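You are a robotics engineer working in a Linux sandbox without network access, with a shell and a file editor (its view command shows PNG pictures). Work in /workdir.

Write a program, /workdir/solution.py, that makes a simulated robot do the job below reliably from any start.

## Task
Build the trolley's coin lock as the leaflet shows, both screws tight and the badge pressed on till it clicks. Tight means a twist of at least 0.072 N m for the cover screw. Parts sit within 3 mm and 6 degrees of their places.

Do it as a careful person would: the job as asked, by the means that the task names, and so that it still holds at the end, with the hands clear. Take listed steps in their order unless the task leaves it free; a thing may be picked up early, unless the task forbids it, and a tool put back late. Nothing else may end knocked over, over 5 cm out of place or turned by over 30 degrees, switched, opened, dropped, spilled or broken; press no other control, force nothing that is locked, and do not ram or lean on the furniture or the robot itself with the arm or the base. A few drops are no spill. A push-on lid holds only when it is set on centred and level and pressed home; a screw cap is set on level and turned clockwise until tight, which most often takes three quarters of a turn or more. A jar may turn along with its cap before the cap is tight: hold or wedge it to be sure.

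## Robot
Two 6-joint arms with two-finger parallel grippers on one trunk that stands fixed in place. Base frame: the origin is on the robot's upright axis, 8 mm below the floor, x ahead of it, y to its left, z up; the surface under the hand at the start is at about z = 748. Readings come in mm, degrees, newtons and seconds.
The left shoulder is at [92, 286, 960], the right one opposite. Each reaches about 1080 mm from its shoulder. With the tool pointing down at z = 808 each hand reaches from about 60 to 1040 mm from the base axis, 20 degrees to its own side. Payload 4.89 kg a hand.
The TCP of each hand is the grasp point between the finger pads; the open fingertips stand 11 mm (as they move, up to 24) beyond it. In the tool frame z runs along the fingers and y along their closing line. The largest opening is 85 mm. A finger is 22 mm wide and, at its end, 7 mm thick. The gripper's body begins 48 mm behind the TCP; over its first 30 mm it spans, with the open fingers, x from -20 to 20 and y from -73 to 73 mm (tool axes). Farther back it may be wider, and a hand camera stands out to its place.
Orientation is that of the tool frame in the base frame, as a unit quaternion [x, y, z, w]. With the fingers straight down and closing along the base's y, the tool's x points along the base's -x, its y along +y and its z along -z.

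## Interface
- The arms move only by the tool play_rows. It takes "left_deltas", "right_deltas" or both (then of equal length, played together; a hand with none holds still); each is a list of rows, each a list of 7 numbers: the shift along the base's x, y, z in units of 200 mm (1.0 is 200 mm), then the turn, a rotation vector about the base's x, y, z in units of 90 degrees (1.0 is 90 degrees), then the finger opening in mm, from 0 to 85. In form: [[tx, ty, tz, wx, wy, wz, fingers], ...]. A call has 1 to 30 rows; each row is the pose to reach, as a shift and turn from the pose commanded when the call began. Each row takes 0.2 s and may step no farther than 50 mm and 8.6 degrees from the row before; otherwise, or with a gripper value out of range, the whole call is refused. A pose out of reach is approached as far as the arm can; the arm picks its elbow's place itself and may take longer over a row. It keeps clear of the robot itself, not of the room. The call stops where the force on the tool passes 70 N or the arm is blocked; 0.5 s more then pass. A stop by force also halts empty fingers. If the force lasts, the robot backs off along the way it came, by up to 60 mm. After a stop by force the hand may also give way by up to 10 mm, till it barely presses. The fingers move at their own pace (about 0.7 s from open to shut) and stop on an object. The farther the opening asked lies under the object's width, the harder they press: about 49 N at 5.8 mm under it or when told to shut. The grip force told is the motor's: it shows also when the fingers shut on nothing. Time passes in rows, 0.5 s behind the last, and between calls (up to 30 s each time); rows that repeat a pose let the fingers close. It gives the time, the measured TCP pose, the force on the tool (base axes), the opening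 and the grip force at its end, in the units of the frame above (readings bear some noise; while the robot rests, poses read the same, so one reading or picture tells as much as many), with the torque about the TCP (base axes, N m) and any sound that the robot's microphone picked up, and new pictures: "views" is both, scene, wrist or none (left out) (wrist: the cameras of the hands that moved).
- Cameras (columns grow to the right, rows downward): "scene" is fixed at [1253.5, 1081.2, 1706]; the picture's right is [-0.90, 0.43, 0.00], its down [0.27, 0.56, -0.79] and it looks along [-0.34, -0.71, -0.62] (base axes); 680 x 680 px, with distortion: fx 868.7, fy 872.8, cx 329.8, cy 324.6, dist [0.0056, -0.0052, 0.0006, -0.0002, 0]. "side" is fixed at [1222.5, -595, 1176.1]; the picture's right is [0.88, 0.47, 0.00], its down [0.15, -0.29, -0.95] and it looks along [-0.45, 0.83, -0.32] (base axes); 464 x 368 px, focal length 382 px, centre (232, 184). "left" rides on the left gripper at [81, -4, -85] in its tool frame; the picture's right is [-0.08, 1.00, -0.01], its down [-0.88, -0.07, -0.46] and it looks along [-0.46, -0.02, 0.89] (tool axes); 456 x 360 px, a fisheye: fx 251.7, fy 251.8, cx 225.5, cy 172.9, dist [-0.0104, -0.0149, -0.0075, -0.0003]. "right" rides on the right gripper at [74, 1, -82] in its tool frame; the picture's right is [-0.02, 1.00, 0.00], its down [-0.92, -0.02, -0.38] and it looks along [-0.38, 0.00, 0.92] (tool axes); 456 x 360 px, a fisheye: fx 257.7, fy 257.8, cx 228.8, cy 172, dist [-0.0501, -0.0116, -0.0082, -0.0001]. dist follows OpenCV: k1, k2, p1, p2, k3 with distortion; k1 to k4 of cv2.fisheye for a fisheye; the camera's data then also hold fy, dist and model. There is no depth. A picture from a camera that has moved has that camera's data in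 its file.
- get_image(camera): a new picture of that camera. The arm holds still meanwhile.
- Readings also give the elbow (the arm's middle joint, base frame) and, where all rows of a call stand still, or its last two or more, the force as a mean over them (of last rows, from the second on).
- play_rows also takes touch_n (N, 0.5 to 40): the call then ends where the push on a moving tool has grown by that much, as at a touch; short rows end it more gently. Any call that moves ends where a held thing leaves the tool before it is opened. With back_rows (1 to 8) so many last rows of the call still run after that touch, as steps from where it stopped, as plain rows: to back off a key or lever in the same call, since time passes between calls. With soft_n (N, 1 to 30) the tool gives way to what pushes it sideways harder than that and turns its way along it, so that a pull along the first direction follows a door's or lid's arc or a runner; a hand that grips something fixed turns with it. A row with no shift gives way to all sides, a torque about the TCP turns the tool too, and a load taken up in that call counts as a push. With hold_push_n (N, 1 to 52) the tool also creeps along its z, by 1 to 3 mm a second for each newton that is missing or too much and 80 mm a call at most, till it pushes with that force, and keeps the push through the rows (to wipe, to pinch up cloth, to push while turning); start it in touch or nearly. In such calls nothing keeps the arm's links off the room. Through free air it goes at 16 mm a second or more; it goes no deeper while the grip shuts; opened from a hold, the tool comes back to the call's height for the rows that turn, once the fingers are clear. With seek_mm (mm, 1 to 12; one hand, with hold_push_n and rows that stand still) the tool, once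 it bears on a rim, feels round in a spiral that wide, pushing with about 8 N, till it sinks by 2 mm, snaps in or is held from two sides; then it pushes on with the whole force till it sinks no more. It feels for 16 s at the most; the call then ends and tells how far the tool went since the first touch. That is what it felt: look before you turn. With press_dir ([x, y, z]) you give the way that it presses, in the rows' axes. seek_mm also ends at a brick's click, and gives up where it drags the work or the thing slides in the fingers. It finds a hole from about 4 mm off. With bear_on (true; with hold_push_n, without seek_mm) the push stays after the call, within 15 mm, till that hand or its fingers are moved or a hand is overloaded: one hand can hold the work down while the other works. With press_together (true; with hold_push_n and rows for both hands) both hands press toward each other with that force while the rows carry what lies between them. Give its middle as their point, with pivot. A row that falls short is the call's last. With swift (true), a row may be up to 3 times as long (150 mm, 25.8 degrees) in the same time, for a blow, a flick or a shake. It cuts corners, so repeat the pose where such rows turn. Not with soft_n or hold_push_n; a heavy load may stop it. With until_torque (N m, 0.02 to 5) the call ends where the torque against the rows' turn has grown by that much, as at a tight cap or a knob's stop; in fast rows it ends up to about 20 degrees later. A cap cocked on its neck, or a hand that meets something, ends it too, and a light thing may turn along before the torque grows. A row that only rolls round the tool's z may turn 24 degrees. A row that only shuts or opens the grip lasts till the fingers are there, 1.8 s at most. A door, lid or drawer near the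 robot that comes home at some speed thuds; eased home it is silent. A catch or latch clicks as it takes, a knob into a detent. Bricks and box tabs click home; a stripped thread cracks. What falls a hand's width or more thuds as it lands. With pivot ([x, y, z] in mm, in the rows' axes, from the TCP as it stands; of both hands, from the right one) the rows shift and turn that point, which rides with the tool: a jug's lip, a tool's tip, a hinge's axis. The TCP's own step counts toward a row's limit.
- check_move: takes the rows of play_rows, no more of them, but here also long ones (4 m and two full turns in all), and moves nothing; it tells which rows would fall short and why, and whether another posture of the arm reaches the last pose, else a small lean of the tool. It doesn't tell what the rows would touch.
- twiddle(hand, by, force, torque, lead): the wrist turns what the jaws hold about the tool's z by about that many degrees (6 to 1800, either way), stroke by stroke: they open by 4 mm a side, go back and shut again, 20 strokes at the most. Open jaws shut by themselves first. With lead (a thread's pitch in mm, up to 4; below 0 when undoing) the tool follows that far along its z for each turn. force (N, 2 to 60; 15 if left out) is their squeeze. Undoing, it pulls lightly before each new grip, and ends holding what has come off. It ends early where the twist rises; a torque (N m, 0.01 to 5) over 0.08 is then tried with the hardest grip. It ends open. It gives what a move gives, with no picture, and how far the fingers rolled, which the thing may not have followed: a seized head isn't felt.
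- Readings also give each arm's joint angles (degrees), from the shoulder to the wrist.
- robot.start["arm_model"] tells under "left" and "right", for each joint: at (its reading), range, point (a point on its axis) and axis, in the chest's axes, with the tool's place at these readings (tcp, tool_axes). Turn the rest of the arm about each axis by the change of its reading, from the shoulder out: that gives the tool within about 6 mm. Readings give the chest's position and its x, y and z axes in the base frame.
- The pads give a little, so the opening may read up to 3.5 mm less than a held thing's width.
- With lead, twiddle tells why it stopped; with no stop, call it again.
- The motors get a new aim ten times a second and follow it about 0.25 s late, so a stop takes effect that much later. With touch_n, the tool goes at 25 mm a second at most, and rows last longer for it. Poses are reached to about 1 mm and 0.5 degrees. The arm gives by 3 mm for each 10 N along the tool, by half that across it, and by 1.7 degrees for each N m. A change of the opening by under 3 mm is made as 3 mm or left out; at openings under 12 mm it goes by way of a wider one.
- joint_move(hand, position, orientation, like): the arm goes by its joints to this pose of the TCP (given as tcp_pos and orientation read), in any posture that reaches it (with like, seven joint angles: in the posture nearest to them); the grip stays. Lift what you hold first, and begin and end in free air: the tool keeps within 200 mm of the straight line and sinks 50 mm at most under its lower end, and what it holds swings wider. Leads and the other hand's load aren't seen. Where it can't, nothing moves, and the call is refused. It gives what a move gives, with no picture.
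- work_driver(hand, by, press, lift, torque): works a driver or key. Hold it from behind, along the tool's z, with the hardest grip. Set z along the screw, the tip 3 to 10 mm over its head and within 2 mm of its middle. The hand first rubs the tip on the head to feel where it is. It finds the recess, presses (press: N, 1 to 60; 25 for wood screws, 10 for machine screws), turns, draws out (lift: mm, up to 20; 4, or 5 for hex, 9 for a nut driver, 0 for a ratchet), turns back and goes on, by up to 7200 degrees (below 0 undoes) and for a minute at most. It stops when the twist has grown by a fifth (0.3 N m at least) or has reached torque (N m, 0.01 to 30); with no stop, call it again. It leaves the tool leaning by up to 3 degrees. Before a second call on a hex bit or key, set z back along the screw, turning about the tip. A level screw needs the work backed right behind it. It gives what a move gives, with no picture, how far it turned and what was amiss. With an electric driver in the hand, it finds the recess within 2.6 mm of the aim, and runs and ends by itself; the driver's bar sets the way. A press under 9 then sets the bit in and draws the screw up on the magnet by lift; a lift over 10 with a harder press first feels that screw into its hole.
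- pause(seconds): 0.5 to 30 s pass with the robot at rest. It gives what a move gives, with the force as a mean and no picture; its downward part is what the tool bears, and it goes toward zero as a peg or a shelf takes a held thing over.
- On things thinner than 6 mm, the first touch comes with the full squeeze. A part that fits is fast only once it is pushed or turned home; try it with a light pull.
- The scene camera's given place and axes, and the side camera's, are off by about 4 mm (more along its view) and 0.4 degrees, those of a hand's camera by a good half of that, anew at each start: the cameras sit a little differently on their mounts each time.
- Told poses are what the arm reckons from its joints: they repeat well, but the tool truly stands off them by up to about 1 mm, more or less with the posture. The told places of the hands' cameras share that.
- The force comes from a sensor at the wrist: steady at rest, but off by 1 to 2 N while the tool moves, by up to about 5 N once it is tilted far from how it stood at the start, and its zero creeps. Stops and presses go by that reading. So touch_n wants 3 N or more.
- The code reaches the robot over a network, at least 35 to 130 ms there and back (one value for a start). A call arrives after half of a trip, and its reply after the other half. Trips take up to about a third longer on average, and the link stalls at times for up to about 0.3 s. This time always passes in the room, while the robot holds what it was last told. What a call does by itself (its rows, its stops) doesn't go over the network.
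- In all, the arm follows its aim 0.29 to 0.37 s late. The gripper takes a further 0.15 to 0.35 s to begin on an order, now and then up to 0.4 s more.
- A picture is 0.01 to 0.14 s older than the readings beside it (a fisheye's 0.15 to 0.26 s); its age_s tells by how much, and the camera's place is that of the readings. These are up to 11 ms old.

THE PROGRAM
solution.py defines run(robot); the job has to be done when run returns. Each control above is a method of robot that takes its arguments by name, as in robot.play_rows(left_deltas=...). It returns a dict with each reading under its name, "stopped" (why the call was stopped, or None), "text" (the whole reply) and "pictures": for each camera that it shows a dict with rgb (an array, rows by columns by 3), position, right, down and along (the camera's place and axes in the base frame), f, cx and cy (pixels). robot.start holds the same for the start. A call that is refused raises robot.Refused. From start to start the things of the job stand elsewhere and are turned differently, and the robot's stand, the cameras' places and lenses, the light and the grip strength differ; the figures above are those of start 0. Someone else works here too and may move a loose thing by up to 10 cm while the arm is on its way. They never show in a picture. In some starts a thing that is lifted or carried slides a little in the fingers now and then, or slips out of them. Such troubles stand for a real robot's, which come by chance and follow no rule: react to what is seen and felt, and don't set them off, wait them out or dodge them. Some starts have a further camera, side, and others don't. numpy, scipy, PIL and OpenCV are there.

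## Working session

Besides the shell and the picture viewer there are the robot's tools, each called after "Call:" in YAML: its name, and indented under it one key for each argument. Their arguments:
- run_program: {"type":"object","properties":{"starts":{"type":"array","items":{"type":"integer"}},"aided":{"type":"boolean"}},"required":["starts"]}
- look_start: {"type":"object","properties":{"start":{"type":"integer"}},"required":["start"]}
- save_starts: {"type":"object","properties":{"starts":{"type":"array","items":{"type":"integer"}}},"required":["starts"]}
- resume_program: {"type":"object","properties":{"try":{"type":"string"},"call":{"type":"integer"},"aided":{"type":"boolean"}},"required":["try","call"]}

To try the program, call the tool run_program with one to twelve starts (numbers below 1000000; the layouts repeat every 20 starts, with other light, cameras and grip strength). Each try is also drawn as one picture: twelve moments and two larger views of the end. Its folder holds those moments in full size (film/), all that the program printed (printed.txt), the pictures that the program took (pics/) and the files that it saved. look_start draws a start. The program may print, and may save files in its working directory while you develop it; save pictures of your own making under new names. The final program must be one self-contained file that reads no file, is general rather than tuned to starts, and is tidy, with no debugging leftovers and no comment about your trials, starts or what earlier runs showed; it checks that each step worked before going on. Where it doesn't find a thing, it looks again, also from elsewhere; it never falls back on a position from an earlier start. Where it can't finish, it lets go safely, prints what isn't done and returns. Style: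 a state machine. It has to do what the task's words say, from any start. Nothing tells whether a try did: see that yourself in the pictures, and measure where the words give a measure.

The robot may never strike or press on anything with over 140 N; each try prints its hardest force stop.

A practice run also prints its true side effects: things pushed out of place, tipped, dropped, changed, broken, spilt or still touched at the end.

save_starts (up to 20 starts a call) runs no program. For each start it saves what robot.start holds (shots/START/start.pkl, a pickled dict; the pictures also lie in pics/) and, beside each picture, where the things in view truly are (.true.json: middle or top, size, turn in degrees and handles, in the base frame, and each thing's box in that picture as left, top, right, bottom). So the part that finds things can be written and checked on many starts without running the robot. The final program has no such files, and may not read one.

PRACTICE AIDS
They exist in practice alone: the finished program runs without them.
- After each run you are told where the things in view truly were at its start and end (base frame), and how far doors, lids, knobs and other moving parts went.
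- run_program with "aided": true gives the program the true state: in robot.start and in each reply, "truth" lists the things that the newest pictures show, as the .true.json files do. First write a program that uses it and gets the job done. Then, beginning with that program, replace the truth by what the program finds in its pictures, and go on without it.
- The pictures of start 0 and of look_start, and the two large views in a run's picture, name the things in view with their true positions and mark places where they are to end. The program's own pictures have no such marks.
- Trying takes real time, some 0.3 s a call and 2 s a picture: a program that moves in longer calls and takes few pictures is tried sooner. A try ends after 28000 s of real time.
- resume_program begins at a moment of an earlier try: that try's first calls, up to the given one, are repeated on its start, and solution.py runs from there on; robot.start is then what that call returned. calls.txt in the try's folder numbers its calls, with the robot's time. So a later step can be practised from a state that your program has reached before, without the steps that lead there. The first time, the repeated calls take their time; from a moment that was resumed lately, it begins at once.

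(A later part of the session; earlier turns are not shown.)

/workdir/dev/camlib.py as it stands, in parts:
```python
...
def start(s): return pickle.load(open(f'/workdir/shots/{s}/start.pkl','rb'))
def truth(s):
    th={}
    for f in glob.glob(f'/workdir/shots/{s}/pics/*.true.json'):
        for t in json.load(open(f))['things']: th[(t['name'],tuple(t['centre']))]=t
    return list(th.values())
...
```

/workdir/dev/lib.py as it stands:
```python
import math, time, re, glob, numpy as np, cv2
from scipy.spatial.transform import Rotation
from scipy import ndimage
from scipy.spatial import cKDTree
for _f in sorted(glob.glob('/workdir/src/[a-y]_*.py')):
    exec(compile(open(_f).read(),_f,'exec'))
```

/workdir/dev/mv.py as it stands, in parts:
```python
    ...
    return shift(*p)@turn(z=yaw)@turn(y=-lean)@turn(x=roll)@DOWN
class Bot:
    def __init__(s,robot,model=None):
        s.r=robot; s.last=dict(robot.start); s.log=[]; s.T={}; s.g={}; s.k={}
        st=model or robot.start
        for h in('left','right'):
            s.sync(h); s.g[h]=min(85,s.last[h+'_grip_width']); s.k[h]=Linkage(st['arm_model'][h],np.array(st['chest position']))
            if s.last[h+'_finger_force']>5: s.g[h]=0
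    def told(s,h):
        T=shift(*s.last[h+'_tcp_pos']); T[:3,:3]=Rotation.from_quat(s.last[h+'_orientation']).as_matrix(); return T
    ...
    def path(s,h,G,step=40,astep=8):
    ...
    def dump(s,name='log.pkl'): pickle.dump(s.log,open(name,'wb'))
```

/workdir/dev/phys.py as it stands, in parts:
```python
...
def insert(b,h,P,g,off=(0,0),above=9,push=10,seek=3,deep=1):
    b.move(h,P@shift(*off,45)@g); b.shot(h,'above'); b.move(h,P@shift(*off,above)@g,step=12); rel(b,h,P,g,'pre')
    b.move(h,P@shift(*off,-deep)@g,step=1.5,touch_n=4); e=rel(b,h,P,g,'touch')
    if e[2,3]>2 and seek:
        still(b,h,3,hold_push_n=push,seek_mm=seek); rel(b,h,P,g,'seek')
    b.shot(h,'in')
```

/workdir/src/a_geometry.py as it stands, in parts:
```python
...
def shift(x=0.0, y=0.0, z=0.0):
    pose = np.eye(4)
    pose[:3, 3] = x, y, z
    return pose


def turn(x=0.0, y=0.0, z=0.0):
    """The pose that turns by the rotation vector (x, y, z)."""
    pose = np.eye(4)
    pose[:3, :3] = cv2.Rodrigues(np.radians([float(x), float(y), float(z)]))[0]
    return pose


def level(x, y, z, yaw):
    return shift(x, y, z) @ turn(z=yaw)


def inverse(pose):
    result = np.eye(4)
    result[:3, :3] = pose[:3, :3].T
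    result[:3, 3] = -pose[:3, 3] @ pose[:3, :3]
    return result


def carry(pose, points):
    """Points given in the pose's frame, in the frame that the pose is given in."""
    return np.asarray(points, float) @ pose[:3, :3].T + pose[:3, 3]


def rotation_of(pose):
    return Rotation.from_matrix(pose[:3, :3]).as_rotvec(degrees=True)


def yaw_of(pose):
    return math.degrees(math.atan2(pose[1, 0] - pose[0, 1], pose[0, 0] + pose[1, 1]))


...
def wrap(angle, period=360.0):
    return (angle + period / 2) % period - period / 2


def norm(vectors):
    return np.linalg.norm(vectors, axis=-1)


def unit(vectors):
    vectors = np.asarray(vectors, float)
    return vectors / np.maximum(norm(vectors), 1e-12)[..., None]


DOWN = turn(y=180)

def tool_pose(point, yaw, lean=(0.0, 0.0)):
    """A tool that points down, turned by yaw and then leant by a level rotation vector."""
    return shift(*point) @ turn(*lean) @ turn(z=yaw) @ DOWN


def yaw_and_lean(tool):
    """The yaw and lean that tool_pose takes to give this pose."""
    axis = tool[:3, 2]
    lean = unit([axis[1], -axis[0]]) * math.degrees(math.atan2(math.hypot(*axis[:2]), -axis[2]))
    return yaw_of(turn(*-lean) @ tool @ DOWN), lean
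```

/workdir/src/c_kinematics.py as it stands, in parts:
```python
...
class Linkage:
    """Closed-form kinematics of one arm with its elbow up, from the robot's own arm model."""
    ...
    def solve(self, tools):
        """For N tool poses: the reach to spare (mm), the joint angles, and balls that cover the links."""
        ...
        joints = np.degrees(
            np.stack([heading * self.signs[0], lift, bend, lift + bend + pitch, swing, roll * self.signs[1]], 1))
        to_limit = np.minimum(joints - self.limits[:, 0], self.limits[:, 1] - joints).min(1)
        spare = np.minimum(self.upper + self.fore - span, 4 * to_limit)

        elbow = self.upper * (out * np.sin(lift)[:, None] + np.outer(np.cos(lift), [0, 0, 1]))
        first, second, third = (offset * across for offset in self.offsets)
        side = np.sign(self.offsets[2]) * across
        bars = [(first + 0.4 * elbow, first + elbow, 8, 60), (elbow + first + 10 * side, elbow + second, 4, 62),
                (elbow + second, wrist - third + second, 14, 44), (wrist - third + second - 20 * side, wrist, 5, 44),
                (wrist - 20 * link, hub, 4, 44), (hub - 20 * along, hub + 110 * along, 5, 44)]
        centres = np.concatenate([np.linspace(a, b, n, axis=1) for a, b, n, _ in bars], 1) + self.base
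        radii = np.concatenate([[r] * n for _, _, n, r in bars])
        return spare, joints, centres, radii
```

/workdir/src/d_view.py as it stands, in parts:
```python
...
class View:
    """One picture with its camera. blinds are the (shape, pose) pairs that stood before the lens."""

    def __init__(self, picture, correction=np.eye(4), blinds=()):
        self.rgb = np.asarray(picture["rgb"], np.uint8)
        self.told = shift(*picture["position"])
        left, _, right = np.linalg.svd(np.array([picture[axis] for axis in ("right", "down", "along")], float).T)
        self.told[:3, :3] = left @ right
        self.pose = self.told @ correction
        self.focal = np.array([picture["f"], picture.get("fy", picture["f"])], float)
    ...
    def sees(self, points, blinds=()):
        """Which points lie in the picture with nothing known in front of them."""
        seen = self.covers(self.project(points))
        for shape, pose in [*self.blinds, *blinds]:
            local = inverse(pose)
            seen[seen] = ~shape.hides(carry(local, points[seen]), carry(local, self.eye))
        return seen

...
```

Call:
resume_program:
  try: "008_start25"
  call: 74
  aided: true

```text
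start 25: the program ran to its end; ended at 265 s after 103 calls; force stops 0; side effects: none; picture: runs/010_start25/film.png
truly, at the start (base frame, mm): coin drawer middle [871.0, -27.0, 752.0], turned 51.0 degrees; locking slide middle [662.0, -147.0, 752.0], turned -112.0 degrees; chain anchor middle [827.0, 471.0, 752.0], turned -156.0 degrees; pawl buffer middle [834.0, 369.0, 756.0], turned 99.0 degrees; pawl middle [796.0, -17.0, 750.0], turned 56.0 degrees; pawl buffer middle [827.0, 414.0, 756.0], turned 99.0 degrees; pawl middle [850.0, 59.0, 750.0], turned -71.0 degrees; guide plate middle [912.0, -224.0, 750.0], turned 79.0 degrees; lock cover middle [718.0, 354.0, 759.0], turned 102.0 degrees; cover screw middle [848.0, 281.0, 765.0], turned 99.0 degrees; cover screw middle [841.0, 325.0, 765.0], turned 99.0 degrees; coin badge middle [771.0, -88.0, 750.0], turned -174.0 degrees; electric cross screwdriver middle [668.0, 461.0, 904.0], turned 99.0 degrees; way bar (green end pushed in: it drives in; red: o middle [672.0, 462.0, 853.0], slid to 5.0 (shut -5.0, open 5.0); cross screwdriver middle [652.0, 545.0, 846.0], turned 99.0 degrees; electric cross screwdriver shaft middle [667.0, 461.0, 800.0], turned to 0.0 degrees (shut 0.0, open 360.0)
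truly, at the end (base frame, mm): coin drawer middle [871.0, -27.0, 752.0], turned 51.0 degrees; locking slide middle [662.0, -147.0, 752.0], turned -112.0 degrees; chain anchor middle [702.0, 145.0, 807.0], turned 99.0 degrees; pawl buffer middle [730.0, 171.0, 808.0], turned 100.0 degrees; pawl middle [742.0, 163.0, 810.0], turned 103.0 degrees; pawl buffer middle [737.0, 129.0, 808.0], turned 105.0 degrees; pawl middle [746.0, 139.0, 810.0], turned 99.0 degrees; guide plate middle [912.0, -224.0, 750.0], turned 79.0 degrees; lock cover middle [718.0, 354.0, 759.0], turned 102.0 degrees; cover screw middle [771.0, 177.0, 821.0], turned 105.0 degrees; cover screw middle [778.0, 137.0, 821.0], turned 58.0 degrees; coin badge middle [771.0, -88.0, 750.0], turned -174.0 degrees; leaflet middle [535.0, 112.0, 881.0], turned 105.0 degrees; electric cross screwdriver middle [668.0, 464.0, 904.0], turned 117.0 degrees; way bar (green end pushed in: it drives in; red: o middle [672.0, 465.0, 853.0], slid to 5.0 (shut -5.0, open 5.0); electric cross screwdriver shaft middle [667.0, 461.0, 800.0], turned to -1215.8 degrees (shut 0.0, open 360.0)
truly, parts that move: way bar (green end pushed in: it drives in; red: o slides from -5 (shut) to 5 (open) mm: 5 at the start, 5 to 5 on the way, 5 at the end; electric cross screwdriver shaft turns from 0 (shut) to 360 (open) degrees: 0 at the start, -1215.8 to 0 on the way, -1215.8 at the end
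dz -3.49 pawl fit [806.95 -22.51 745.  ] -33.8 0.83
grip 139.1 tcp [800.8, -9.7, 772.5] cmd [801.1  -9.6 772.9] F [0.3, 0.5, -0.2] M [-0.08, 0.04, 0.03] w 36.0 18.1
   grasp err [0.27 0.24 0.42] [-0.21  0.15 -0.23]
   pre 145.2 [-0.3   0.13 19.97] [ 0.09  0.07 -0.14] F [0.4, 0.1, 0.0] M [-0.02, 0.05, 0.0] w 36.0
   > stopped in row 8 (left hand): the force on the tool changed by as much as was asked
   touch 147.4 [ 0.12  1.11 11.95] [ 0.17  0.15 -0.14] F [-0.7, 2.9, -0.8] M [-0.01, 0.08, 0.02] w 36.0
dz -1.63 pawl fit [838.71  54.61 745.  ] -160.5 0.83
grip 164.9 tcp [847.3, 64.6, 773.4] cmd [847.5  65.7 772.9] F [0.2, 0.6, 0.0] M [-0.1, 0.03, 0.01] w 36.0 18.9
   grasp err [-0.91 -0.66 -0.38] [ 0.07  0.09 -0.14]
   pre 174.1 [ 0.06 -0.69 20.42] [-0.35 -0.3   0.02] F [0.7, 0.2, 0.0] M [-0.02, 0.07, -0.01] w 36.0
   > stopped in row 14 (left hand): the force on the tool changed by as much as was asked
   touch 177.8 [0.18 0.08 0.14] [-0.19 -0.31  0.02] F [0.5, 1.2, 0.2] M [-0.05, 0.02, 0.03] w 36.0
dz -0.18 cover fit [717.97 354.16 745.  ] 12.4 0.65
   > the left forearm leant on something, up to 63 N
OFF left [ 3.06 -0.2  10.82]
   > the left forearm leant on something, up to 81 N
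   > stopped in row 3 (left hand): the arm was blocked (forearm on something outside)
grip 198.8 tcp [728.1, 356.5, 800.9] cmd [728.  356.5 800.7] F [0.4, 0.3, 0.3] M [-0.05, 0.05, -0.02] w 51.3 0.1
   grasp err [  0.3   -0.13 -28.22] [-0.26  1.35 -0.25]
   pre 204.6 [ 0.79  0.28 20.2 ] [ 0.11 -0.01 -0.1 ] F [0.5, 0.2, 0.3] M [-0.02, 0.05, 0.02] w 51.3
   touch 208.2 [ 0.67  0.81 -0.6 ] [ 0.11 -0.01 -0.1 ] F [0.8, 0.2, -0.1] M [-0.05, 0.09, 0.0] w 51.3
dz 0.73 screw fit [848.67 280.23 748.  ] 9.1 0.48
grip 228.2 tcp [848.4, 280.2, 796.9] cmd [848.7 280.2 796.5] F [0.3, 0.5, 0.1] M [-0.07, 0.01, 0.02] w 8.7 30.6
   grasp err [-0.02  0.27 -0.41] [0.   0.   0.08]
   pre 233.4 [-0.53 -0.06 27.9 ] [-0.31  0.19  0.02] F [0.5, 0.5, 0.2] M [-0.08, 0.05, 0.02] w 8.7
   touch 237.8 [-0.44 -0.08  2.  ] [-0.31  0.19  0.02] F [0.1, 0.8, 0.0] M [-0.11, 0.01, 0.01] w 8.7
dz 1.52 screw fit [841.58 323.77 748.  ] 9.0 0.51
grip 251.5 tcp [841.3, 323.7, 797.1] cmd [841.6 323.8 796.5] F [0.2, 0.4, -0.1] M [-0.06, 0.01, 0.0] w 8.7 26.2
   grasp err [ 0.03  0.29 -0.61] [0.24 0.1  0.08]
   pre 257.1 [ 0.13 -0.36 27.9 ] [-0.32  0.03  0.02] F [0.5, -0.3, 0.2] M [0.03, 0.06, 0.0] w 8.7
   touch 261.4 [ 0.43 -0.41  1.8 ] [-0.32  0.03  0.02] F [0.2, 0.7, -0.5] M [-0.12, -0.01, 0.0] w 8.7
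```

```bash
cd /workdir && cat > tmp/t.py <<'E'
import sys; sys.path.insert(0,'dev')
from ba import *
from mv import ori
st=start(25); k=Linkage(st['arm_model']['left'],np.array(st['chest position']))
print(k.offsets,k.upper,k.fore,k.wrist,k.hand,k.limits.T)
L=pickle.load(open('runs/010_start25/log.pkl','rb')); print([l['tag'] for l in L])
for T in (L[12]['told']['left'],L[13]['told']['left'],L[14]['told']['left']):
    sp,j,c,r=k.solve([T]); c=c[0]; D=level(668,461,971,9)
    q=carry(inverse(D),c); d=norm(np.maximum(np.abs(q+[0,0,67])-[21,21,67],0))
    print(T[:3,3],j[0]); print(np.round(d[18:36])); 
    ax=unit(c[25]-c[12]); side=unit(np.cross(ax,[0,0,1])); dn=np.cross(ax,side)
    print('driver top rel wrist end: along,side,down',(D[:3,3]-c[25])@np.array([ax,side,dn]).T)
E
python tmp/t.py; ls runs/010_start25/film; sed -n 1,3p runs/010_start25/calls.txt
```

```text
[-138.05   -6.98 -133.98] 424.9678811986651 391.9424176210629 100.01562000000001 242.05004678123788 [[-170.  -95.    2.  -66. -170. -175.]
 [ 170.  112.  164.  273.  170.  175.]]
['pawl', 'pawl', 'grip', 'above', 'in', 'after', 'pawl', 'pawl', 'grip', 'above', 'in', 'after', 'cover', 'cover', 'grip', 'above', 'in', 'after', 'screw', 'screw', 'grip', 'above', 'in', 'after', 'screw', 'screw', 'grip', 'above', 'in', 'after']
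[673.5 344.2 819.7] [  -5.56   30.34  102.16  132.39   89.77 -173.62]
[334. 304. 274. 244. 214. 184. 154. 123. 124. 124. 127. 137. 156. 168. 146. 133. 131. 145.]
driver top rel wrist end: along,side,down [139.13  11.18  -4.15]
[717.6 353.2 800. ] [  -5.93   36.62   94.66  131.06   89.89 -173.88]
[289. 259. 229. 199. 169. 140. 110.  81.  83.  82.  84.  98. 122. 130. 117. 115. 117. 131.]
driver top rel wrist end: along,side,down [92.87 15.13 13.53]
[728.1 356.5 800.9] [  -6.12   37.16   94.04  132.58   89.89 -173.49]
[285. 255. 225. 195. 165. 136. 106.  78.  80.  78.  80.  94. 118. 126. 114. 114. 117. 130.]
driver top rel wrist end: along,side,down [88.79 17.15 14.61]
00_126s.png
01_133s.png
02_141s.png
03_158s.png
04_167s.png
05_178s.png
06_188s.png
07_199s.png
08_210s.png
09_238s.png
10_252s.png
11_265s.png
1 3.7 s play_rows
2 5.8 s play_rows
3 6.0 s get_image
```

View /workdir/runs/010_start25/film.png

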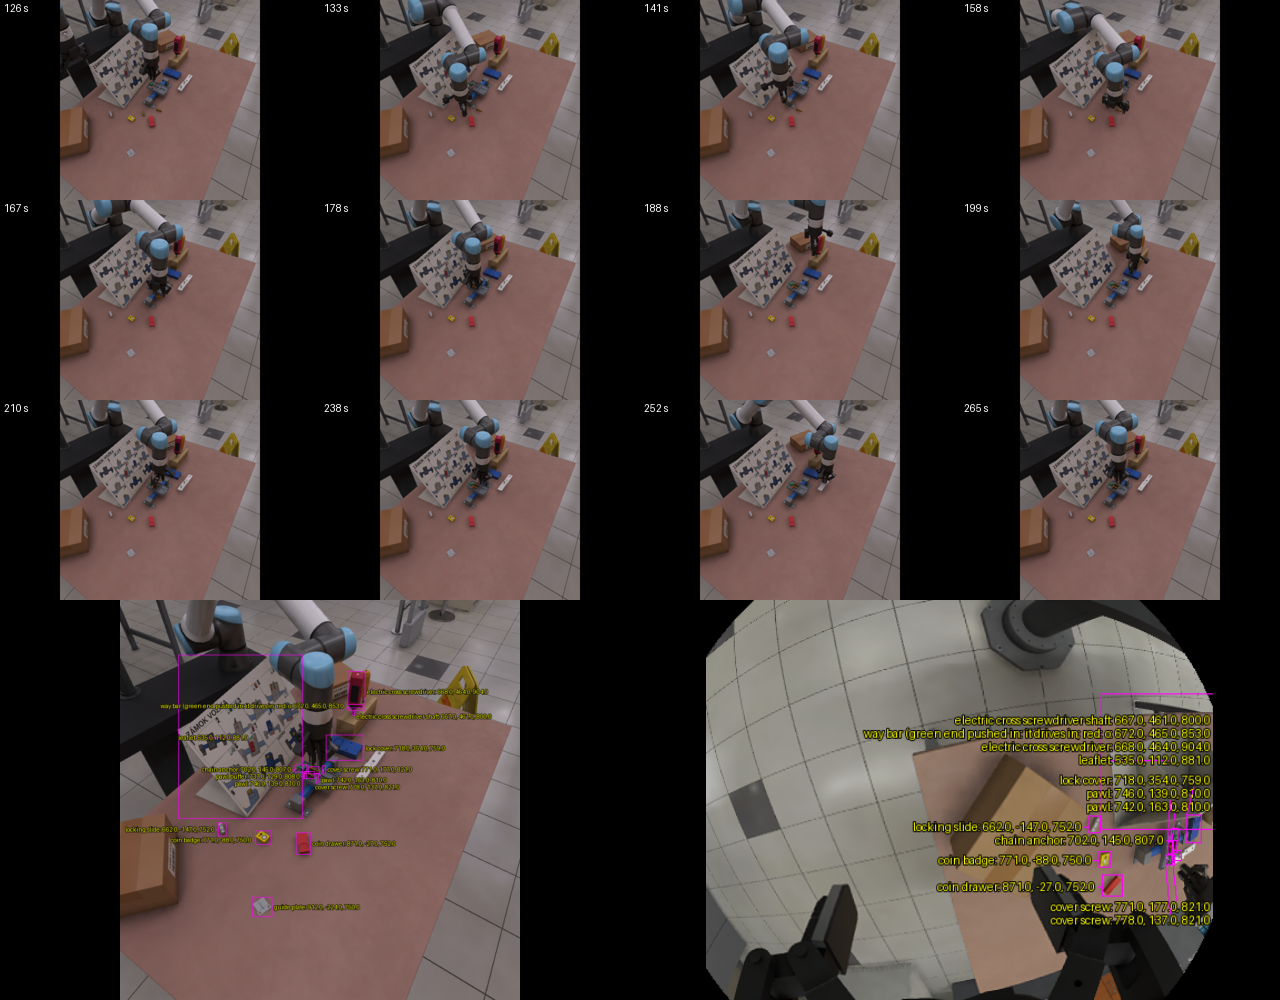

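```bash
cd /workdir
python - <<'E'
s=open('/workdir/src/c_kinematics.py').read()
a=s.index("        bars = [")
b=s.index("        centres = np")
s=s[:a]+'''        tip = elbow + (wrist - third - elbow) * (1 + 48 / self.fore)
        bars = [(first + 24 * side + 0.5 * elbow, first + 24 * side + elbow, 6, 64),
                (first - 24 * side + 0.5 * elbow, first - 24 * side + elbow, 6, 64),
                (elbow + 0.5 * first, elbow + second, 3, 58), (elbow + second, tip + second, 18, 40),
                (wrist - third + second - 20 * side, wrist, 7, 42), (wrist - 12 * link, hub + 12 * link, 6, 42),
                (hub - 20 * along, hub + 120 * along, 6, 42)]
'''+s[b:]
open('/workdir/src/c_kinematics.py','w').write(s)
E
cat > src/f_room.py <<'E'
# ---------------------------------------------------------------------------
# The gripper's bulk, the obstacles, and routes between them
# ---------------------------------------------------------------------------

PAD_HALF_WIDTH = 11.0
WIDEST = 85.0
LINK_MARGIN = 8.0
REACH_MARGIN = 4.0


def fingertip(opening):
    """How far the fingertips stand beyond the TCP."""
    return math.sqrt(57.5**2 - (opening / 2 - 5.5) ** 2) - 33


def gripper_balls(opening, camera):
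    """Rows of x, y, z and radius, in the tool's frame, that cover the gripper and its camera."""
    gap, tip = opening / 2, fingertip(opening)
    finger = [(x, gap + y, tip - 1, 1) for x in np.linspace(-10, 10, 6) for y in (1, 6.5)]
    finger += [(x, gap + 3.7, tip - back, 4.5) for x in (-7, 7) for back in (6, 12, 19, 27, 35)]
    finger += [(x, gap + 9, tip - back, 4.5) for x in (-4, 4) for back in (9, 17, 26, 35)]
    finger += [(x, y, z, 11) for x in (-6, 6) for y, z in np.linspace((gap + 19, tip - 49), (58 + gap / 10, -84), 5)]
    finger += [(x, gap + 8, tip - 46, 9) for x in (-11, 11)] + [(0, 24, -70, 26), (0, 30, -95, 28)]
    body = [(0, 0, -70, 26), (-43, 0, -95, 23), (-43, 0, -110, 23), (50, 0, -108, 20), (*(camera + [5, 0, -13]), 25)]
    return np.array(finger + [(x, -y, z, radius) for x, y, z, radius in finger] + body)


def crate(pose, low, high):
    """An obstacle: a box given by two corners in a pose's frame."""
    low, high = np.asarray(low, float), np.asarray(high, float)
    return inverse(pose @ shift(*(low + high) / 2)), np.abs(high - low) / 2


def gaps_to(crates, centres, radii, enough=40.0):
    """For each of N sets of balls, the smallest gap to any of the boxes."""
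    gaps = np.full(len(centres), enough)
    middles = centres.mean(1)
    spans = (norm(centres - middles[:, None]) + radii).max(1)
    for into, half in crates:
        near = norm(np.maximum(np.abs(carry(into, middles)) - half, 0)) < spans + enough
        outside = np.abs(carry(into, centres[near])) - half
        distance = norm(np.maximum(outside, 0)) + np.minimum(outside.max(-1), 0)
        gaps[near] = np.minimum(gaps[near], (distance - radii).min(1))
    return gaps


def clearances(linkage, tools, balls, crates):
    """For each tool pose, the gap that the arm and the balls on its tool leave; below zero it is unfit."""
    tools = np.asarray(tools).reshape(-1, 4, 4)
    spare, _, centres, radii = linkage.solve(tools)
    gaps = np.where(spare < REACH_MARGIN, spare - REACH_MARGIN - 100, 100.0)
    fit_so_far = gaps > 0
    gaps[fit_so_far] = gaps_to(crates, centres[fit_so_far], radii + LINK_MARGIN)
    fit_so_far = gaps > -30
    riders = np.einsum("nij,bj->nbi", tools[fit_so_far, :3, :3], balls[:, :3]) + tools[fit_so_far, None, :3, 3]
    gaps[fit_so_far] = np.minimum(gaps[fit_so_far], gaps_to(crates, riders, balls[:, 3]))
    return gaps
E
cat > dev/world.py <<'E'
from ba import *
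def things(s):
    th=truth(s); z=min(t['foot_top_z'][0] for t in th if t['name']=='pawl'); o=(s+20)%40; t2=truth(o); z2=min(t['foot_top_z'][0] for t in t2 if t['name']=='pawl')
    out=[]
    for t in th+[{**t,'centre':[*t['centre'][:2],t['centre'][2]+z-z2]} for t in t2]:
        if not any(t['name']==u['name'] and np.hypot(*(np.array(t['centre'])-u['centre'])[:2])<25 for u in out): out.append(t)
    return out,z
SH={'chain anchor':ANCHOR,'locking slide':SLIDE,'pawl':PAWL,'guide plate':PLATE,'coin drawer':DRAWER,'lock cover':COVER,'coin badge':BADGE,'pawl buffer':BUFFER,'cover screw':SCREW}
def world(s):
    th,z=things(s); W=dict(z=z,parts=[],cartons=[])
    sc=sorted([t for t in th if t['name'] in('cover screw','pawl buffer')],key=lambda t:t['centre'][1]); d=np.array(sc[-1]['centre'])-sc[0]['centre']; yaw=np.degrees(np.arctan2(d[1],d[0]))-90
    W['strip']=level(*sc[0]['centre'][:2],z,yaw); W['housing']=W['strip']@shift(-110,-110,60)
    for t in th:
        n=t['name']; c=t['centre']
        if n in SH:
            sh=SH[n]; W['parts'].append((n,sh,level(*c[:2],z+(3 if sh in(SCREW,BUFFER) else 0),t['yaw']-90)@shift(-sh.middle[0],-sh.middle[1])))
        if n=='electric cross screwdriver': W['driver']=level(*c[:2],z,yaw)
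        if n=='leaflet':
            w=max(t['size'][:2]); W['leaflet']=(level(*c[:2],z,wrap(t['yaw']-90,180))@shift(0.22*w),w); W['lt']=t
        if n=='stock carton': W['cartons'].append((level(*c[:2],z,t['yaw']),t['size']))
    return W
def crates_of(W):
    z=W['z']; C={'table':[crate(shift(z=z),(250,-1200,-100),(1500,1200,0))]}
    L,w=W['leaflet']; C['leaflet']=[crate(L@turn(y=-30),(-8,-w/2,0),(2,w/2,.73*w)),crate(L,(-.45*w,-w/2,0),(4,w/2,4))]
    D=W['driver']; C['block']=[crate(D,(-35,-53,0),(35,137,70)),crate(D,(-17,68,0),(17,102,196))]; C['driver']=[crate(D,(-22,-22,70),(22,22,226))]
    H=W['housing']; C['rig']=[crate(H,(-62.4,-33.4,-60),(62.4,33.4,0)),crate(H,(-20,-114,-60),(20,114,-11)),crate(H,(-42,-114,-60),(42,114,-54))]
    C['strip']=[crate(W['strip'],(-15,-20,0),(15,63,17)),crate(W['strip'],(-15,63,0),(15,155,8))]
    C['cartons']=[crate(T,(-a/2,-b/2,0),(a/2,b/2,h)) for T,(a,b,h) in W['cartons']]
    for i,(n,sh,T) in enumerate(W['parts']): C[i]=[crate(T,sh.low,sh.high)]
    return C
def flat(C,without=()): return [c for k,v in C.items() if k not in without for c in v]
def links(s):
    st=start(s); return {h:Linkage(st['arm_model'][h],np.array(st['chest position'])) for h in('left','right')}
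E
cat > tmp/t.py <<'E'
import sys; sys.path.insert(0,'dev')
from world import *
cam=np.array([80,0,-85.])
for run,s in(('004_start25',25),('005_start25',25),('006_start33',33),('009_start25',25),('010_start25',25)):
    try: L=pickle.load(open(f'runs/{run}/log.pkl','rb'))
    except Exception as e: print(e); continue
    W=world(s); C=crates_of(W); K=links(s); o=[]
    for i,l in enumerate(L):
        h=l['cam']
        if h not in K: continue
        r=l['read']; T=shift(*r[h+'_tcp_pos']); T[:3,:3]=Rotation.from_quat(r[h+'_orientation']).as_matrix()
        sp,j,c,rr=K[h].solve([T]); g={k:gaps_to(C[k],c,rr)[0] for k in('leaflet','driver','block','cartons')}; k=min(g,key=g.get)
        off=norm(l['cmd'][h][:3,3]-T[:3,3]) if 'cmd' in l and np.shape(l['cmd'][h])==(4,4) else -1
        if g[k]<20: o.append(f"{i}{l['tag'][:5]}:{k[:4]} {g[k]:.0f} (off {off:.0f})")
    print(run,o)
print([ (s,'leaflet' in world(s),len(world(s)['cartons'])) for s in range(20)]); print(world(25)['lt'],world(25)['cartons'])
E
python tmp/t.py; grep -c leant runs/00[456]*/printed.txt
```

```text
runs/004_start25/printed.txt:2
runs/005_start25/printed.txt:7
runs/006_start33/printed.txt:7Traceback (most recent call last):
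    result = a.shape
             ^^^^^^^
AttributeError: 'tuple' object has no attribute 'shape'

During handling of the above exception, another exception occurred:

Traceback (most recent call last):
  File "/workdir/tmp/t.py", line 13, in <module>
    off=norm(l['cmd'][h][:3,3]-T[:3,3]) if 'cmd' in l and np.shape(l['cmd'][h])==(4,4) else -1
                                                          ~~~~~~~~^^^^^^^^^^^^^
ValueError: setting an array element with a sequence. The requested array has an inhomogeneous shape after 2 dimensions. The detected shape was (2, 3) + inhomogeneous part.
```

```bash
cd /workdir && sed -i "s/        off=norm(l\['cmd'\].*/        cm=l['cmd'][h]; off=norm((np.array(cm[0]) if isinstance(cm,tuple) else cm[:3,3])-T[:3,3])/" tmp/t.py && python tmp/t.py; grep -n -A1 leant runs/00[56]*/printed.txt | cut -c1-170 | head -40
```

```text
004_start25 ['5housi:leaf 5 (off 0)']
005_start25 ['12badge:leaf -4 (off 1)', '17slide:leaf 3 (off 1)', '18slide:leaf 2 (off 2)', '20slide:leaf 11 (off 2)', '37pawl:leaf 15 (off 1)', '38drawe:leaf 10 (off 0)', '55strip:driv 6 (off 0)', '60strip:driv 4 (off 0)', '62ancho:driv 12 (off 1)', '63ancho:driv 8 (off 1)', '67ancho:driv 16 (off 0)', '69cover:driv 6 (off 0)', '70cover:driv 9 (off 15)', '72cover:driv 15 (off 0)', '73cover:driv 7 (off 1)', '74cover:driv 15 (off 0)']
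006_start33 ['38cover:driv -13 (off 12)', '39cover:driv -13 (off 13)']
009_start25 ['0slide:leaf 4 (off 1)', '1slide:leaf 13 (off 0)', '10pawl:leaf 18 (off 1)']
010_start25 ['13cover:driv -0 (off 1)', '14grip:driv -2 (off 0)']
[(0, True, 0), (1, True, 1), (2, True, 0), (3, True, 0), (4, True, 0), (5, True, 0), (6, True, 0), (7, True, 0), (8, False, 0), (9, False, 0), (10, True, 1), (11, True, 0), (12, True, 0), (13, True, 1), (14, False, 0), (15, True, 1), (16, True, 0), (17, True, 1), (18, True, 0), (19, True, 1)]
{'name': 'leaflet', 'centre': [535.0, 112.0, 881.0], 'size': [430.0, 197.0, 272.0], 'yaw': 105.0, 'tilt': 0, 'foot_top_z': [745.0, 1017.0], 'box': [-33, -31, 173, 180]} []
runs/005_start25/printed.txt:1:   > the right forearm leant on something, up to 62 N
runs/005_start25/printed.txt-2-   > stops so far: 1
--
runs/005_start25/printed.txt:5:   > the right forearm leant on something, up to 8 N
runs/005_start25/printed.txt-6-   > stops so far: 1
--
runs/005_start25/printed.txt:61:   > the left upper arm leant on something, up to 13 N
runs/005_start25/printed.txt-62-   > stops so far: 1
--
runs/005_start25/printed.txt:64:   > the left upper arm leant on something, up to 13 N
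runs/005_start25/printed.txt-65-   > stops so far: 1
--
runs/005_start25/printed.txt:89:   > the left forearm leant on something, up to 57 N
runs/005_start25/printed.txt-90-   > hardest press of base, trunk or arm so far: 50 N
--
runs/005_start25/printed.txt:102:   > the left forearm leant on something, up to 76 N
runs/005_start25/printed.txt-103-   > heard: click
--
runs/005_start25/printed.txt:120:   > the left forearm leant on something, up to 32 N
runs/005_start25/printed.txt-121-   > hardest press of base, trunk or arm so far: 75 N
--
runs/006_start33/printed.txt:5:   > the left forearm leant on something, up to 58 N
runs/006_start33/printed.txt-6-OFF left [ 2.9 -1.1 11.8]
runs/006_start33/printed.txt:7:   > the left forearm leant on something, up to 53 N
runs/006_start33/printed.txt-8-OFF left [ 3.5 -1.3 12.2]
--
runs/006_start33/printed.txt:10:   > the left forearm leant on something, up to 44 N
runs/006_start33/printed.txt-11-OFF left [ 3.3 -1.  12.1]
runs/006_start33/printed.txt:12:   > the left forearm leant on something, up to 33 N
runs/006_start33/printed.txt-13-UNREACHABLE left [ 750.  110. 1110.] -19.99999999999943
--
runs/006_start33/printed.txt:17:   > the left forearm leant on something, up to 48 N
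runs/006_start33/printed.txt-18-OFF left [ 3.3 -0.5 11.2]
runs/006_start33/printed.txt:19:   > the left forearm leant on something, up to 52 N
runs/006_start33/printed.txt-20-OFF left [ 3.  -0.7 11.1]
runs/006_start33/printed.txt:21:   > the left forearm leant on something, up to 52 N
runs/006_start33/printed.txt-22-0 [-0.3  0.1 -0.1] 169.9
```

```bash
cd /workdir && python - <<'E'
s=open('src/a_geometry.py').read()
a=s.index("def tool_pose(")
s=s[:a]+'''def tool_poses(stances):
    """The tool poses for rows of x, y, z, yaw and lean: pointing down, turned, then leant by a level rotation vector."""
    stances = np.asarray(stances, float).reshape(-1, 6)
    nothing = np.zeros(len(stances))
    leans, yaws = np.c_[stances[:, 4:], nothing], np.c_[nothing, nothing, stances[:, 3]]
    poses = np.tile(np.eye(4), (len(stances), 1, 1))
    poses[:, :3, :3] = (Rotation.from_rotvec(leans, degrees=True) * Rotation.from_rotvec(yaws, degrees=True)).as_matrix()
    poses[:, :3, 3] = stances[:, :3]
    return poses @ DOWN


def lean_of(tool):
    """The level rotation vector that leans a tool away from pointing down."""
    axis = tool[:3, 2]
    return unit([axis[1], -axis[0]]) * math.degrees(math.atan2(math.hypot(*axis[:2]), -axis[2]))
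'''
open('src/a_geometry.py','w').write(s)

s=open('dev/mv.py').read()
s=s.replace("class Bot:","def tool_pose(p,yaw,lean=(0,0)): return tool_poses([*p,yaw,*lean])[0]\ndef yaw_and_lean(T):\n    l=lean_of(T); return yaw_of(turn(*-l)@T@DOWN),l\nclass Bot:")
open('dev/mv.py','w').write(s)

s=open('src/c_kinematics.py').read()
s+='''
    def stance(self, tool):
        """A tool pose as a row for tool_poses, with the yaw counted the way that the wrist turns to it."""
        lean, joints = lean_of(tool), self.solve(tool)[1][0]
        rough = joints[5] - joints[0]
        return np.r_[tool[:3, 3], rough + wrap(yaw_of(turn(*-lean) @ tool @ DOWN) - rough), lean]
'''
open('src/c_kinematics.py','w').write(s)

s=open('src/d_view.py').read()
s=s.replace('"""One picture with its camera. blinds are the (shape, pose) pairs that stood before the lens."""','"""One picture with its camera. blinds are the crates that may stand before the lens."""')
a=s.index("        for shape, pose in [*self.blinds"); b=s.index("        return seen")
s=s[:a]+'''        for into, half in [*self.blinds, *blinds]:
            eye = carry(into, self.eye)
            rays = carry(into, points[seen]) - eye + 1e-9
            near, far = (-half - eye) / rays, (half - eye) / rays
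            enter, leave = np.minimum(near, far).max(-1), np.maximum(near, far).min(-1)
            seen[seen] = np.maximum(enter, 0) >= np.minimum(leave, 1)
'''+s[b:]
open('src/d_view.py','w').write(s)

s=open('src/f_room.py').read().replace("LINK_MARGIN = 8.0","LINK_MARGIN = 10.0")
s+='''

STANCE_WEIGHTS = np.array([1, 1, 1, 1.7, 4, 4])


def find_route(linkage, start, goal, balls, crates):
    """Stances that lead from one tool pose to another clear of the crates, or None."""
    ends = np.array([linkage.stance(start), linkage.stance(goal)])
    end_gaps = clearances(linkage, [start, goal], balls, crates)
    nodes = [*ends]
    for end in ends:
        inward = unit(linkage.base[:2] - end[:2])
        for rise, back, yaw, lean in itertools.product((0, 30, 70, 130, 200, 300), (-50, 0, 35, 100, 220), ends[:, 3], (1, 0)):
            nodes.append(np.r_[end[:2] + back * inward, min(end[2] + rise, max(end[2], 1180)), yaw, lean * end[4:]])
    nodes = np.r_[ends, np.unique(np.round(nodes[2:]), axis=0)]
    node_gaps = np.r_[np.inf, np.inf, clearances(linkage, tool_poses(nodes[2:]), balls, crates)]
    lengths = norm((nodes[:, None] - nodes) * STANCE_WEIGHTS)

    def passable(a, b, margin):
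        stances = np.linspace(nodes[a], nodes[b], 2 + int(lengths[a, b] / 10))
        to_ends = norm((stances[:, None] - ends) * STANCE_WEIGHTS)
        needed = np.minimum(margin, (end_gaps - 1.5 + 0.15 * np.maximum(to_ends - 30, 0)).min(1))
        return all((clearances(linkage, tool_poses(stances[pick]), balls, crates) >= needed[pick]).all()
                   for pick in (slice(1, None, 4), slice(None)))

    for margin in (15, 6, 0):
        free = node_gaps >= margin
        costs = (lengths + 60) * np.outer(free, free)
        for _ in range(400):
            before = dijkstra(costs, indices=1, return_predecessors=True)[1]
            if before[0] < 0:
                break
            route = [0]
            while route[-1] != 1:
                route.append(before[route[-1]])
            shut = next((leg for leg in zip(route, route[1:]) if not passable(*leg, margin)), None)
            if shut is None:
                return nodes[route]
            costs[shut] = costs[shut[::-1]] = 0
    return None
'''
open('src/f_room.py','w').write(s)
s=open('dev/lib.py').read().replace("import math,","import itertools, math,").replace("for _f in","from scipy.sparse.csgraph import dijkstra\nfrom dataclasses import dataclass, field\nfor _f in")
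open('dev/lib.py','w').write(s)
E
cat > tmp/t.py <<'E'
import sys; sys.path.insert(0,'dev')
from world import *
P=np.array([[*start(s)['left_tcp_pos'],*start(s)['right_tcp_pos'],start(s)['left_orientation'][0]] for s in range(40)]); print(P.min(0),P.max(0))
print(start(3).keys()); print({k:v for k,v in start(3)['pictures']['left'].items() if k!='rgb'})
E
python tmp/t.py
```

```text
[ 467.2  131.1 1001.3  496.2 -397.5 1004.2   -0. ] [ 677.1  499.3 1123.7  700.   -25.8 1119.2    0. ]
dict_keys(['stopped', 'text', 'time_s', 'left_tcp_pos', 'left_orientation', 'left_force', 'left_wrist_torque', 'left_grip_width', 'left_finger_force', 'left_joint angles', 'left_elbow', 'right_tcp_pos', 'right_orientation', 'right_force', 'right_wrist_torque', 'right_grip_width', 'right_finger_force', 'right_joint angles', 'right_elbow', 'chest position', 'chest axes', 'pictures', 'arm_model'])
{'position': array([ 524. ,  257.5, 1208.7]), 'right': array([-0.1 ,  0.99,  0.02]), 'down': array([0.87, 0.08, 0.49]), 'along': array([ 0.49,  0.07, -0.87]), 'f': 257.5, 'cx': 223.6, 'cy': 182.2, 'fy': 257.6, 'dist': array([-0.07, -0.03, -0.01, -0.  ]), 'model': 'fisheye', 'age_s': 0.172}
```

```bash
cd /workdir && cat > src/g_arm.py <<'E'
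# ---------------------------------------------------------------------------
# Driving one arm
# ---------------------------------------------------------------------------

ROWS_PER_CALL = 30
ROW_STEP = 42.0
ROW_TURN = 8.0


class Trouble(Exception):
    """A step didn't work out."""


def gripper_crates(opening):
    """Boxes, as corners in the tool's frame, of what the hand's camera sees of its own gripper."""
    gap, tip = opening / 2, fingertip(opening)
    finger = [((-11.7, gap - 0.3, tip - 39), (11.7, gap + 8.5, tip + 0.8)),
              ((-9, gap, tip - 39), (9, gap + 15, tip - 3)),
              ((-21, gap - 3, -75), (21, gap + 33, tip - 36)), ((-21, 0, -110), (21, 76, -46))]
    return [(np.multiply(low, (1, side, 1)), np.multiply(high, (1, side, 1))) for low, high in finger for side in SIDES]


class Arm:
    """One arm with its gripper and camera. readings is shared by both arms and holds the newest reply."""

    def __init__(self, robot, hand, readings):
        self.robot, self.hand, self.readings = robot, hand, readings
        self.linkage = Linkage(readings["arm_model"][hand], np.array(readings["chest position"], float))
        self.aim, self.opening = self.tool, WIDEST
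        self.mount = inverse(self.tool) @ View(self.picture()).told
        self.correction = np.eye(4)

    def reading(self, name):
        return np.array(self.readings[f"{self.hand}_{name}"], float)

    @property
    def tool(self):
        pose = shift(*self.reading("tcp_pos"))
        pose[:3, :3] = Rotation.from_quat(self.reading("orientation")).as_matrix()
        return pose

    @property
    def width(self):
        return float(np.clip(self.reading("grip_width"), 0, WIDEST))

    def balls(self, opening=None):
        return gripper_balls(self.width if opening is None else opening, self.mount[:3, 3])

    def call(self, control, **arguments):
        self.readings.update(getattr(self.robot, control)(**arguments))

    def play(self, poses, **options):
        """Plays tool poses as rows. Returns why the arm fell short of the last one, or None."""
        if norm(self.aim[:3, 3] - self.tool[:3, 3]) > 6:
            self.aim = self.tool
        for first in range(0, len(poses), ROWS_PER_CALL):
            chunk, back = poses[first:first + ROWS_PER_CALL], inverse(self.aim)
            rows = [np.r_[(pose[:3, 3] - self.aim[:3, 3]) / 200, rotation_of(pose @ back) / 90, self.opening].tolist()
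                    for pose in chunk]
            self.call("play_rows", **{f"{self.hand}_deltas": rows}, **options)
            self.aim = chunk[-1]
            short = self.readings["stopped"] or ("out of reach" if "out of reach" in self.readings["text"] else None)
            if short or "hold_push_n" in options:
                self.aim = self.tool
                return short
        return None

    def rest(self, rows=2, **options):
        return self.play([self.aim] * rows, **options)

    def grip(self, opening):
        self.opening = float(np.clip(opening, 0, WIDEST))
        self.rest(3)

    def follow(self, stances, step=ROW_STEP):
        """Goes through the stances in straight legs, coming to rest at each."""
        poses = []
        for start, end in zip(stances, stances[1:]):
            way = end - start
            count = 1 + int(1.5 * max(norm(way[:3]) / step, (abs(way[3]) + norm(way[4:])) / ROW_TURN))
            parts = np.r_[np.arange(1, count + 1) / count, 1]
            poses += list(tool_poses(start + np.outer(parts**2 * (3 - 2 * parts), way)))
        short = self.play(poses + poses[-1:])
        if short:
            raise Trouble(f"the {self.hand} arm was stopped ({short})")

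    def move(self, pose, step=ROW_STEP):
        self.follow([self.linkage.stance(self.aim), self.linkage.stance(pose)], step)

    def feel(self, pose, force=4.0, step=1.5):
        """Creeps straight toward a pose. Tells whether the tool met something on the way."""
        way = pose[:3, 3] - self.aim[:3, 3]
        count = 1 + int(norm(way) / step)
        return bool(self.play([shift(*way * (k / count - 1)) @ pose for k in range(1, count + 1)], touch_n=force))

    def picture(self):
        return self.robot.get_image(camera=self.hand)["pictures"][self.hand]

    def look(self):
        view = View(self.picture(), self.correction, [crate(self.tool, *ends) for ends in gripper_crates(self.width)])
        view.tool, view.width = self.tool, self.width
        return view
E
cat > dev/collect.py <<'E'
from world import *
import os
class Rec:
    "robot proxy that logs pictures and truth"
    def __init__(s,r): s.r=r; s.start=r.start; s.Refused=r.Refused; s.log=[]; s.truth={}; s.last=dict(r.start); s.tag=''; s.tr(r.start)
    def tr(s,r):
        for t in r.get('truth',[]):
            L=s.truth.setdefault(t['name'],[]); n=2 if t['name'] in('pawl','pawl buffer','cover screw','stock carton') else 1
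            d=[np.hypot(*(np.array(t['centre'])-u['centre'])[:2]) for u in L]
            if d and (min(d)<25 or len(L)>=n and t['name']!='stock carton'): L[int(np.argmin(d))]=t
            else: L.append(t)
    def __getattr__(s,n):
        f=getattr(s.r,n)
        def g(**k):
            r=f(**k); s.tr(r); s.last.update(r)
            for l in r['text'].split('\n'):
                if not re.match(r'(time_s|left_|right_|chest|taken|hardest press|stops so far|(left|right) joints allow|stopped in row.*as much as was asked)',l): print('   >',s.tag,l.split('; the commanded')[0][:200])
            if n=='get_image': s.log.append(dict(tag=s.tag,cam=k['camera'],pic=r['pictures'][k['camera']],read={a:b for a,b in s.last.items() if a not in('pictures','arm_model','text')}))
            return r
        return g
def live(R):
    import world as w
    th=[t for L in R.truth.values() for t in L]; z=min(t['foot_top_z'][0] for t in th if t['name']=='pawl'); w.things=lambda s:(th,z); return w.world(0)
def viewpoints(arm,target,dist,crates,balls,yaw=None,lean=None):
    out=unit(target[:2]-arm.linkage.base[:2]); head=np.degrees(np.arctan2(out[1],out[0])); now=arm.linkage.stance(arm.aim)
    leans=[np.array(lean,float)] if lean is not None else [np.zeros(2)]+[a*np.array([out[1],-out[0]]) for a in(-12,10,20,30,40)]
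    st=np.array([[0,0,0,head+y,*l] for y in range(-170,171,17) for l in leans]); T0=tool_poses(st); best=[]
    for a,far in itertools.product((5,20,35),(1,1.25,1.6)):
        d=np.array([-np.sin(np.radians(a)),0,np.cos(np.radians(a))]); T=T0.copy(); T[:,:3,3]=target-T[:,:3,:3]@(arm.mount[:3,3]+d*dist*far)
        obl=np.degrees(np.arccos(-(T[:,:3,:3]@d)[:,2])); g=clearances(arm.linkage,T,balls,crates)
        c=obl+.3*norm(st[:,4:])+60*(far-1)+(.03*np.abs(st[:,3]-now[3]) if yaw is None else np.abs(st[:,3]-head-yaw))+np.maximum(0,10-g)+1e4*(g<2)
        best.append((c.min(),T[c.argmin()]))
    c,T=min(best,key=lambda b:b[0]); return T if c<1e4 else None
def go(arm,T,crates):
    if T is None: print('no view',arm.robot.tag); return False
    t=time.time(); r=find_route(arm.linkage,arm.aim,T,arm.balls(),crates)
    if r is None or time.time()-t>1: print('route',arm.robot.tag,None if r is None else len(r),round(time.time()-t,1))
    if r is None: return False
    try: arm.follow(r)
    except Trouble as e: print(e)
    return True
def run(robot):
    R=Rec(robot); rd=dict(robot.start); A={h:Arm(R,h,rd) for h in('left','right')}; S={'left':1,'right':-1}
    try:
        R.tag='survey'
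        for h,a in A.items():
            a.follow([a.linkage.stance(a.aim),np.r_[a.aim[:2,3],1150,0,0,0],np.array([480,430*S[h],1150,0,0,0.])])
        R.get_image(camera='scene')
        for h,a in A.items():
            s=S[h]
            for (x,y,z,yaw,lean),w in (((560,380,1150,0,0),85),((700,330,1110,0,0),50),((700,120,1110,0,0),20),((780,60,1110,120,-8),85),((800,150,1110,135,-20),85),((820,330,1110,150,-20),85),((480,430,1150,0,0),85)):
                a.opening=w; a.move(tool_poses([x,y*s,z,yaw*s,0,lean])[0]); a.look()
        W=live(R); pickle.dump({k:v for k,v in W.items() if k!='parts'}|{'truth':R.truth},open('world.pkl','wb'))
        def cr(): return flat(crates_of(live(R)))+[crate(shift(z=W['z']),(250,-1200,-100),(1500,1200,38))]
        a=A['left']; H=W['housing']; R.tag='housing'
        for yaw,d in((0,150),(-90,150),(-165,150),(90,150),(0,230)):
            if go(a,viewpoints(a,H[:3,3],d,cr(),a.balls(),yaw),cr()): a.look()
            if yaw==-90: a.rest(5); a.look()
        R.tag='touch'; a.grip(0); T=H@level(-40,19,24+10,0)@DOWN
        if go(a,shift(z=20)@T,cr()):
            a.move(T); a.feel(shift(z=-14)@T,step=1); a.look(); a.move(shift(z=30)@T)
        a.grip(85); R.tag='driver'
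        if go(a,viewpoints(a,carry(W['driver'],[0,0,226]),150,cr(),a.balls()),cr()): a.look()
        R.tag='strip'
        for y in(22,112):
            if go(a,viewpoints(a,carry(W['strip'],[0,y,25]),150,cr(),a.balls()),cr()): a.look()
        for h,a in A.items():
            for i,(n,sh,T) in enumerate(W['parts']):
                if sh in(SCREW,BUFFER) or (T[1,3]>0)!=(h=='left'): continue
                R.tag=n
                for d in(250,155):
                    if go(a,viewpoints(a,carry(live(R)['parts'][i][2],sh.middle),d,cr(),a.balls()),cr()): a.look()
            R.tag='park'; go(a,tool_poses([480,430*S[h],1150,0,0,0])[0],cr())
    finally: pickle.dump(R.log,open('log.pkl','wb'))
E
cat > solution.py <<'E'
import sys
sys.path.insert(0,'/workdir/dev')
from collect import run
E
df -h /workdir | tail -1; du -sh runs
```

```text
/dev/vda        252G  1.8G   80G   3% /
186M	runs
```

Call:
run_program:
  starts: [41]
  aided: true

```text
start 41: the program crashed; ended at 48 s after 28 calls; force stops 0; side effects: none; picture: runs/011_start41/film.png
truly, at the start (base frame, mm): coin drawer middle [894.0, 43.0, 742.0], turned 69.0 degrees; locking slide middle [816.0, 45.0, 742.0], turned -47.0 degrees; chain anchor middle [1014.0, -37.0, 742.0], turned 74.0 degrees; pawl buffer middle [840.0, 408.0, 746.0], turned 102.0 degrees; pawl middle [937.0, -61.0, 740.0], turned -80.0 degrees; pawl buffer middle [830.0, 452.0, 746.0], turned 102.0 degrees; pawl middle [824.0, -67.0, 740.0], turned 94.0 degrees; guide plate middle [780.0, -149.0, 740.0], turned 124.0 degrees; lock cover middle [618.0, 386.0, 749.0], turned 104.0 degrees; cover screw middle [858.0, 320.0, 755.0], turned 102.0 degrees; cover screw middle [849.0, 364.0, 755.0], turned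 102.0 degrees; coin badge middle [941.0, 494.0, 740.0], turned 131.0 degrees; electric cross screwdriver middle [670.0, 492.0, 894.0], turned 102.0 degrees; way bar (green end pushed in: it drives in; red: o middle [674.0, 493.0, 843.0], slid to 5.0 (shut -5.0, open 5.0); cross screwdriver middle [650.0, 575.0, 836.0], turned 102.0 degrees; electric cross screwdriver shaft middle [669.0, 492.0, 790.0], turned to 0.0 degrees (shut 0.0, open 360.0)
truly, at the end (base frame, mm): coin drawer middle [894.0, 43.0, 742.0], turned 69.0 degrees; locking slide middle [816.0, 45.0, 742.0], turned -47.0 degrees; chain anchor middle [1014.0, -37.0, 742.0], turned 74.0 degrees; pawl buffer middle [840.0, 408.0, 746.0], turned 102.0 degrees; pawl middle [937.0, -61.0, 740.0], turned -80.0 degrees; pawl buffer middle [830.0, 452.0, 746.0], turned 102.0 degrees; pawl middle [824.0, -67.0, 740.0], turned 94.0 degrees; guide plate middle [780.0, -149.0, 740.0], turned 124.0 degrees; lock cover middle [618.0, 386.0, 749.0], turned 104.0 degrees; cover screw middle [858.0, 320.0, 755.0], turned 102.0 degrees; cover screw middle [849.0, 364.0, 755.0], turned 102.0 degrees; coin badge middle [941.0, 494.0, 740.0], turned 131.0 degrees; electric cross screwdriver middle [670.0, 492.0, 894.0], turned 102.0 degrees; leaflet middle [604.0, 83.0, 874.0], turned 100.0 degrees; cross screwdriver middle [650.0, 575.0, 836.0], turned 102.0 degrees; way bar (green end pushed in: it drives in; red: o middle [674.0, 493.0, 843.0], slid to 5.0 (shut -5.0, open 5.0)
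truly, parts that move: way bar (green end pushed in: it drives in; red: o slides from -5 (shut) to 5 (open) mm: 5 at the start, 5 to 5 on the way, 5 at the end; electric cross screwdriver shaft turns from 0 (shut) to 360 (open) degrees: 0 at the start, 0 to 0 on the way, 0 at the end
   > survey right hand out of reach, approached as far as the arm can: row 5 (row 5: joint 6 at its end (1 is at the shoulder); short by 3.0 mm and 8.0 degrees)
Traceback (most recent call last):
  File "/workdir/dev/collect.py", line 52, in run
    a.opening=w; a.move(tool_poses([x,y*s,z,yaw*s,0,lean])[0]); a.look()
                 ~~~~~~^^^^^^^^^^^^^^^^^^^^^^^^^^^^^^^^^^^^^^^
  File "/workdir/src/g_arm.py", line 88, in move
    self.follow([self.linkage.stance(self.aim), self.linkage.stance(pose)], step)
    ~~~~~~~~~~~^^^^^^^^^^^^^^^^^^^^^^^^^^^^^^^^^^^^^^^^^^^^^^^^^^^^^^^^^^^^^^^^^^
  File "/workdir/src/g_arm.py", line 85, in follow
    raise Trouble(f"the {self.hand} arm was stopped ({short})")
lib.Trouble: the right arm was stopped (out of reach)
```

```bash
cd /workdir && sed -i 's/rough = joints\[5\] - joints\[0\]/rough = joints[0] * self.signs[0] - joints[5] * self.signs[1]/' src/c_kinematics.py && cat > tmp/t.py <<'E'
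import sys; sys.path.insert(0,'dev')
from world import *
for h,k in links(1).items():
    print(h,k.signs,[k.stance(tool_poses([780,0,900,y,0,-10])[0])[3].round() for y in(-140,-90,0,90,140)])
E
python tmp/t.py
```

```text
left [-1. -1.] [np.float64(-140.0), np.float64(-90.0), np.float64(0.0), np.float64(90.0), np.float64(140.0)]
right [1. 1.] [np.float64(-140.0), np.float64(-90.0), np.float64(-0.0), np.float64(90.0), np.float64(140.0)]
```

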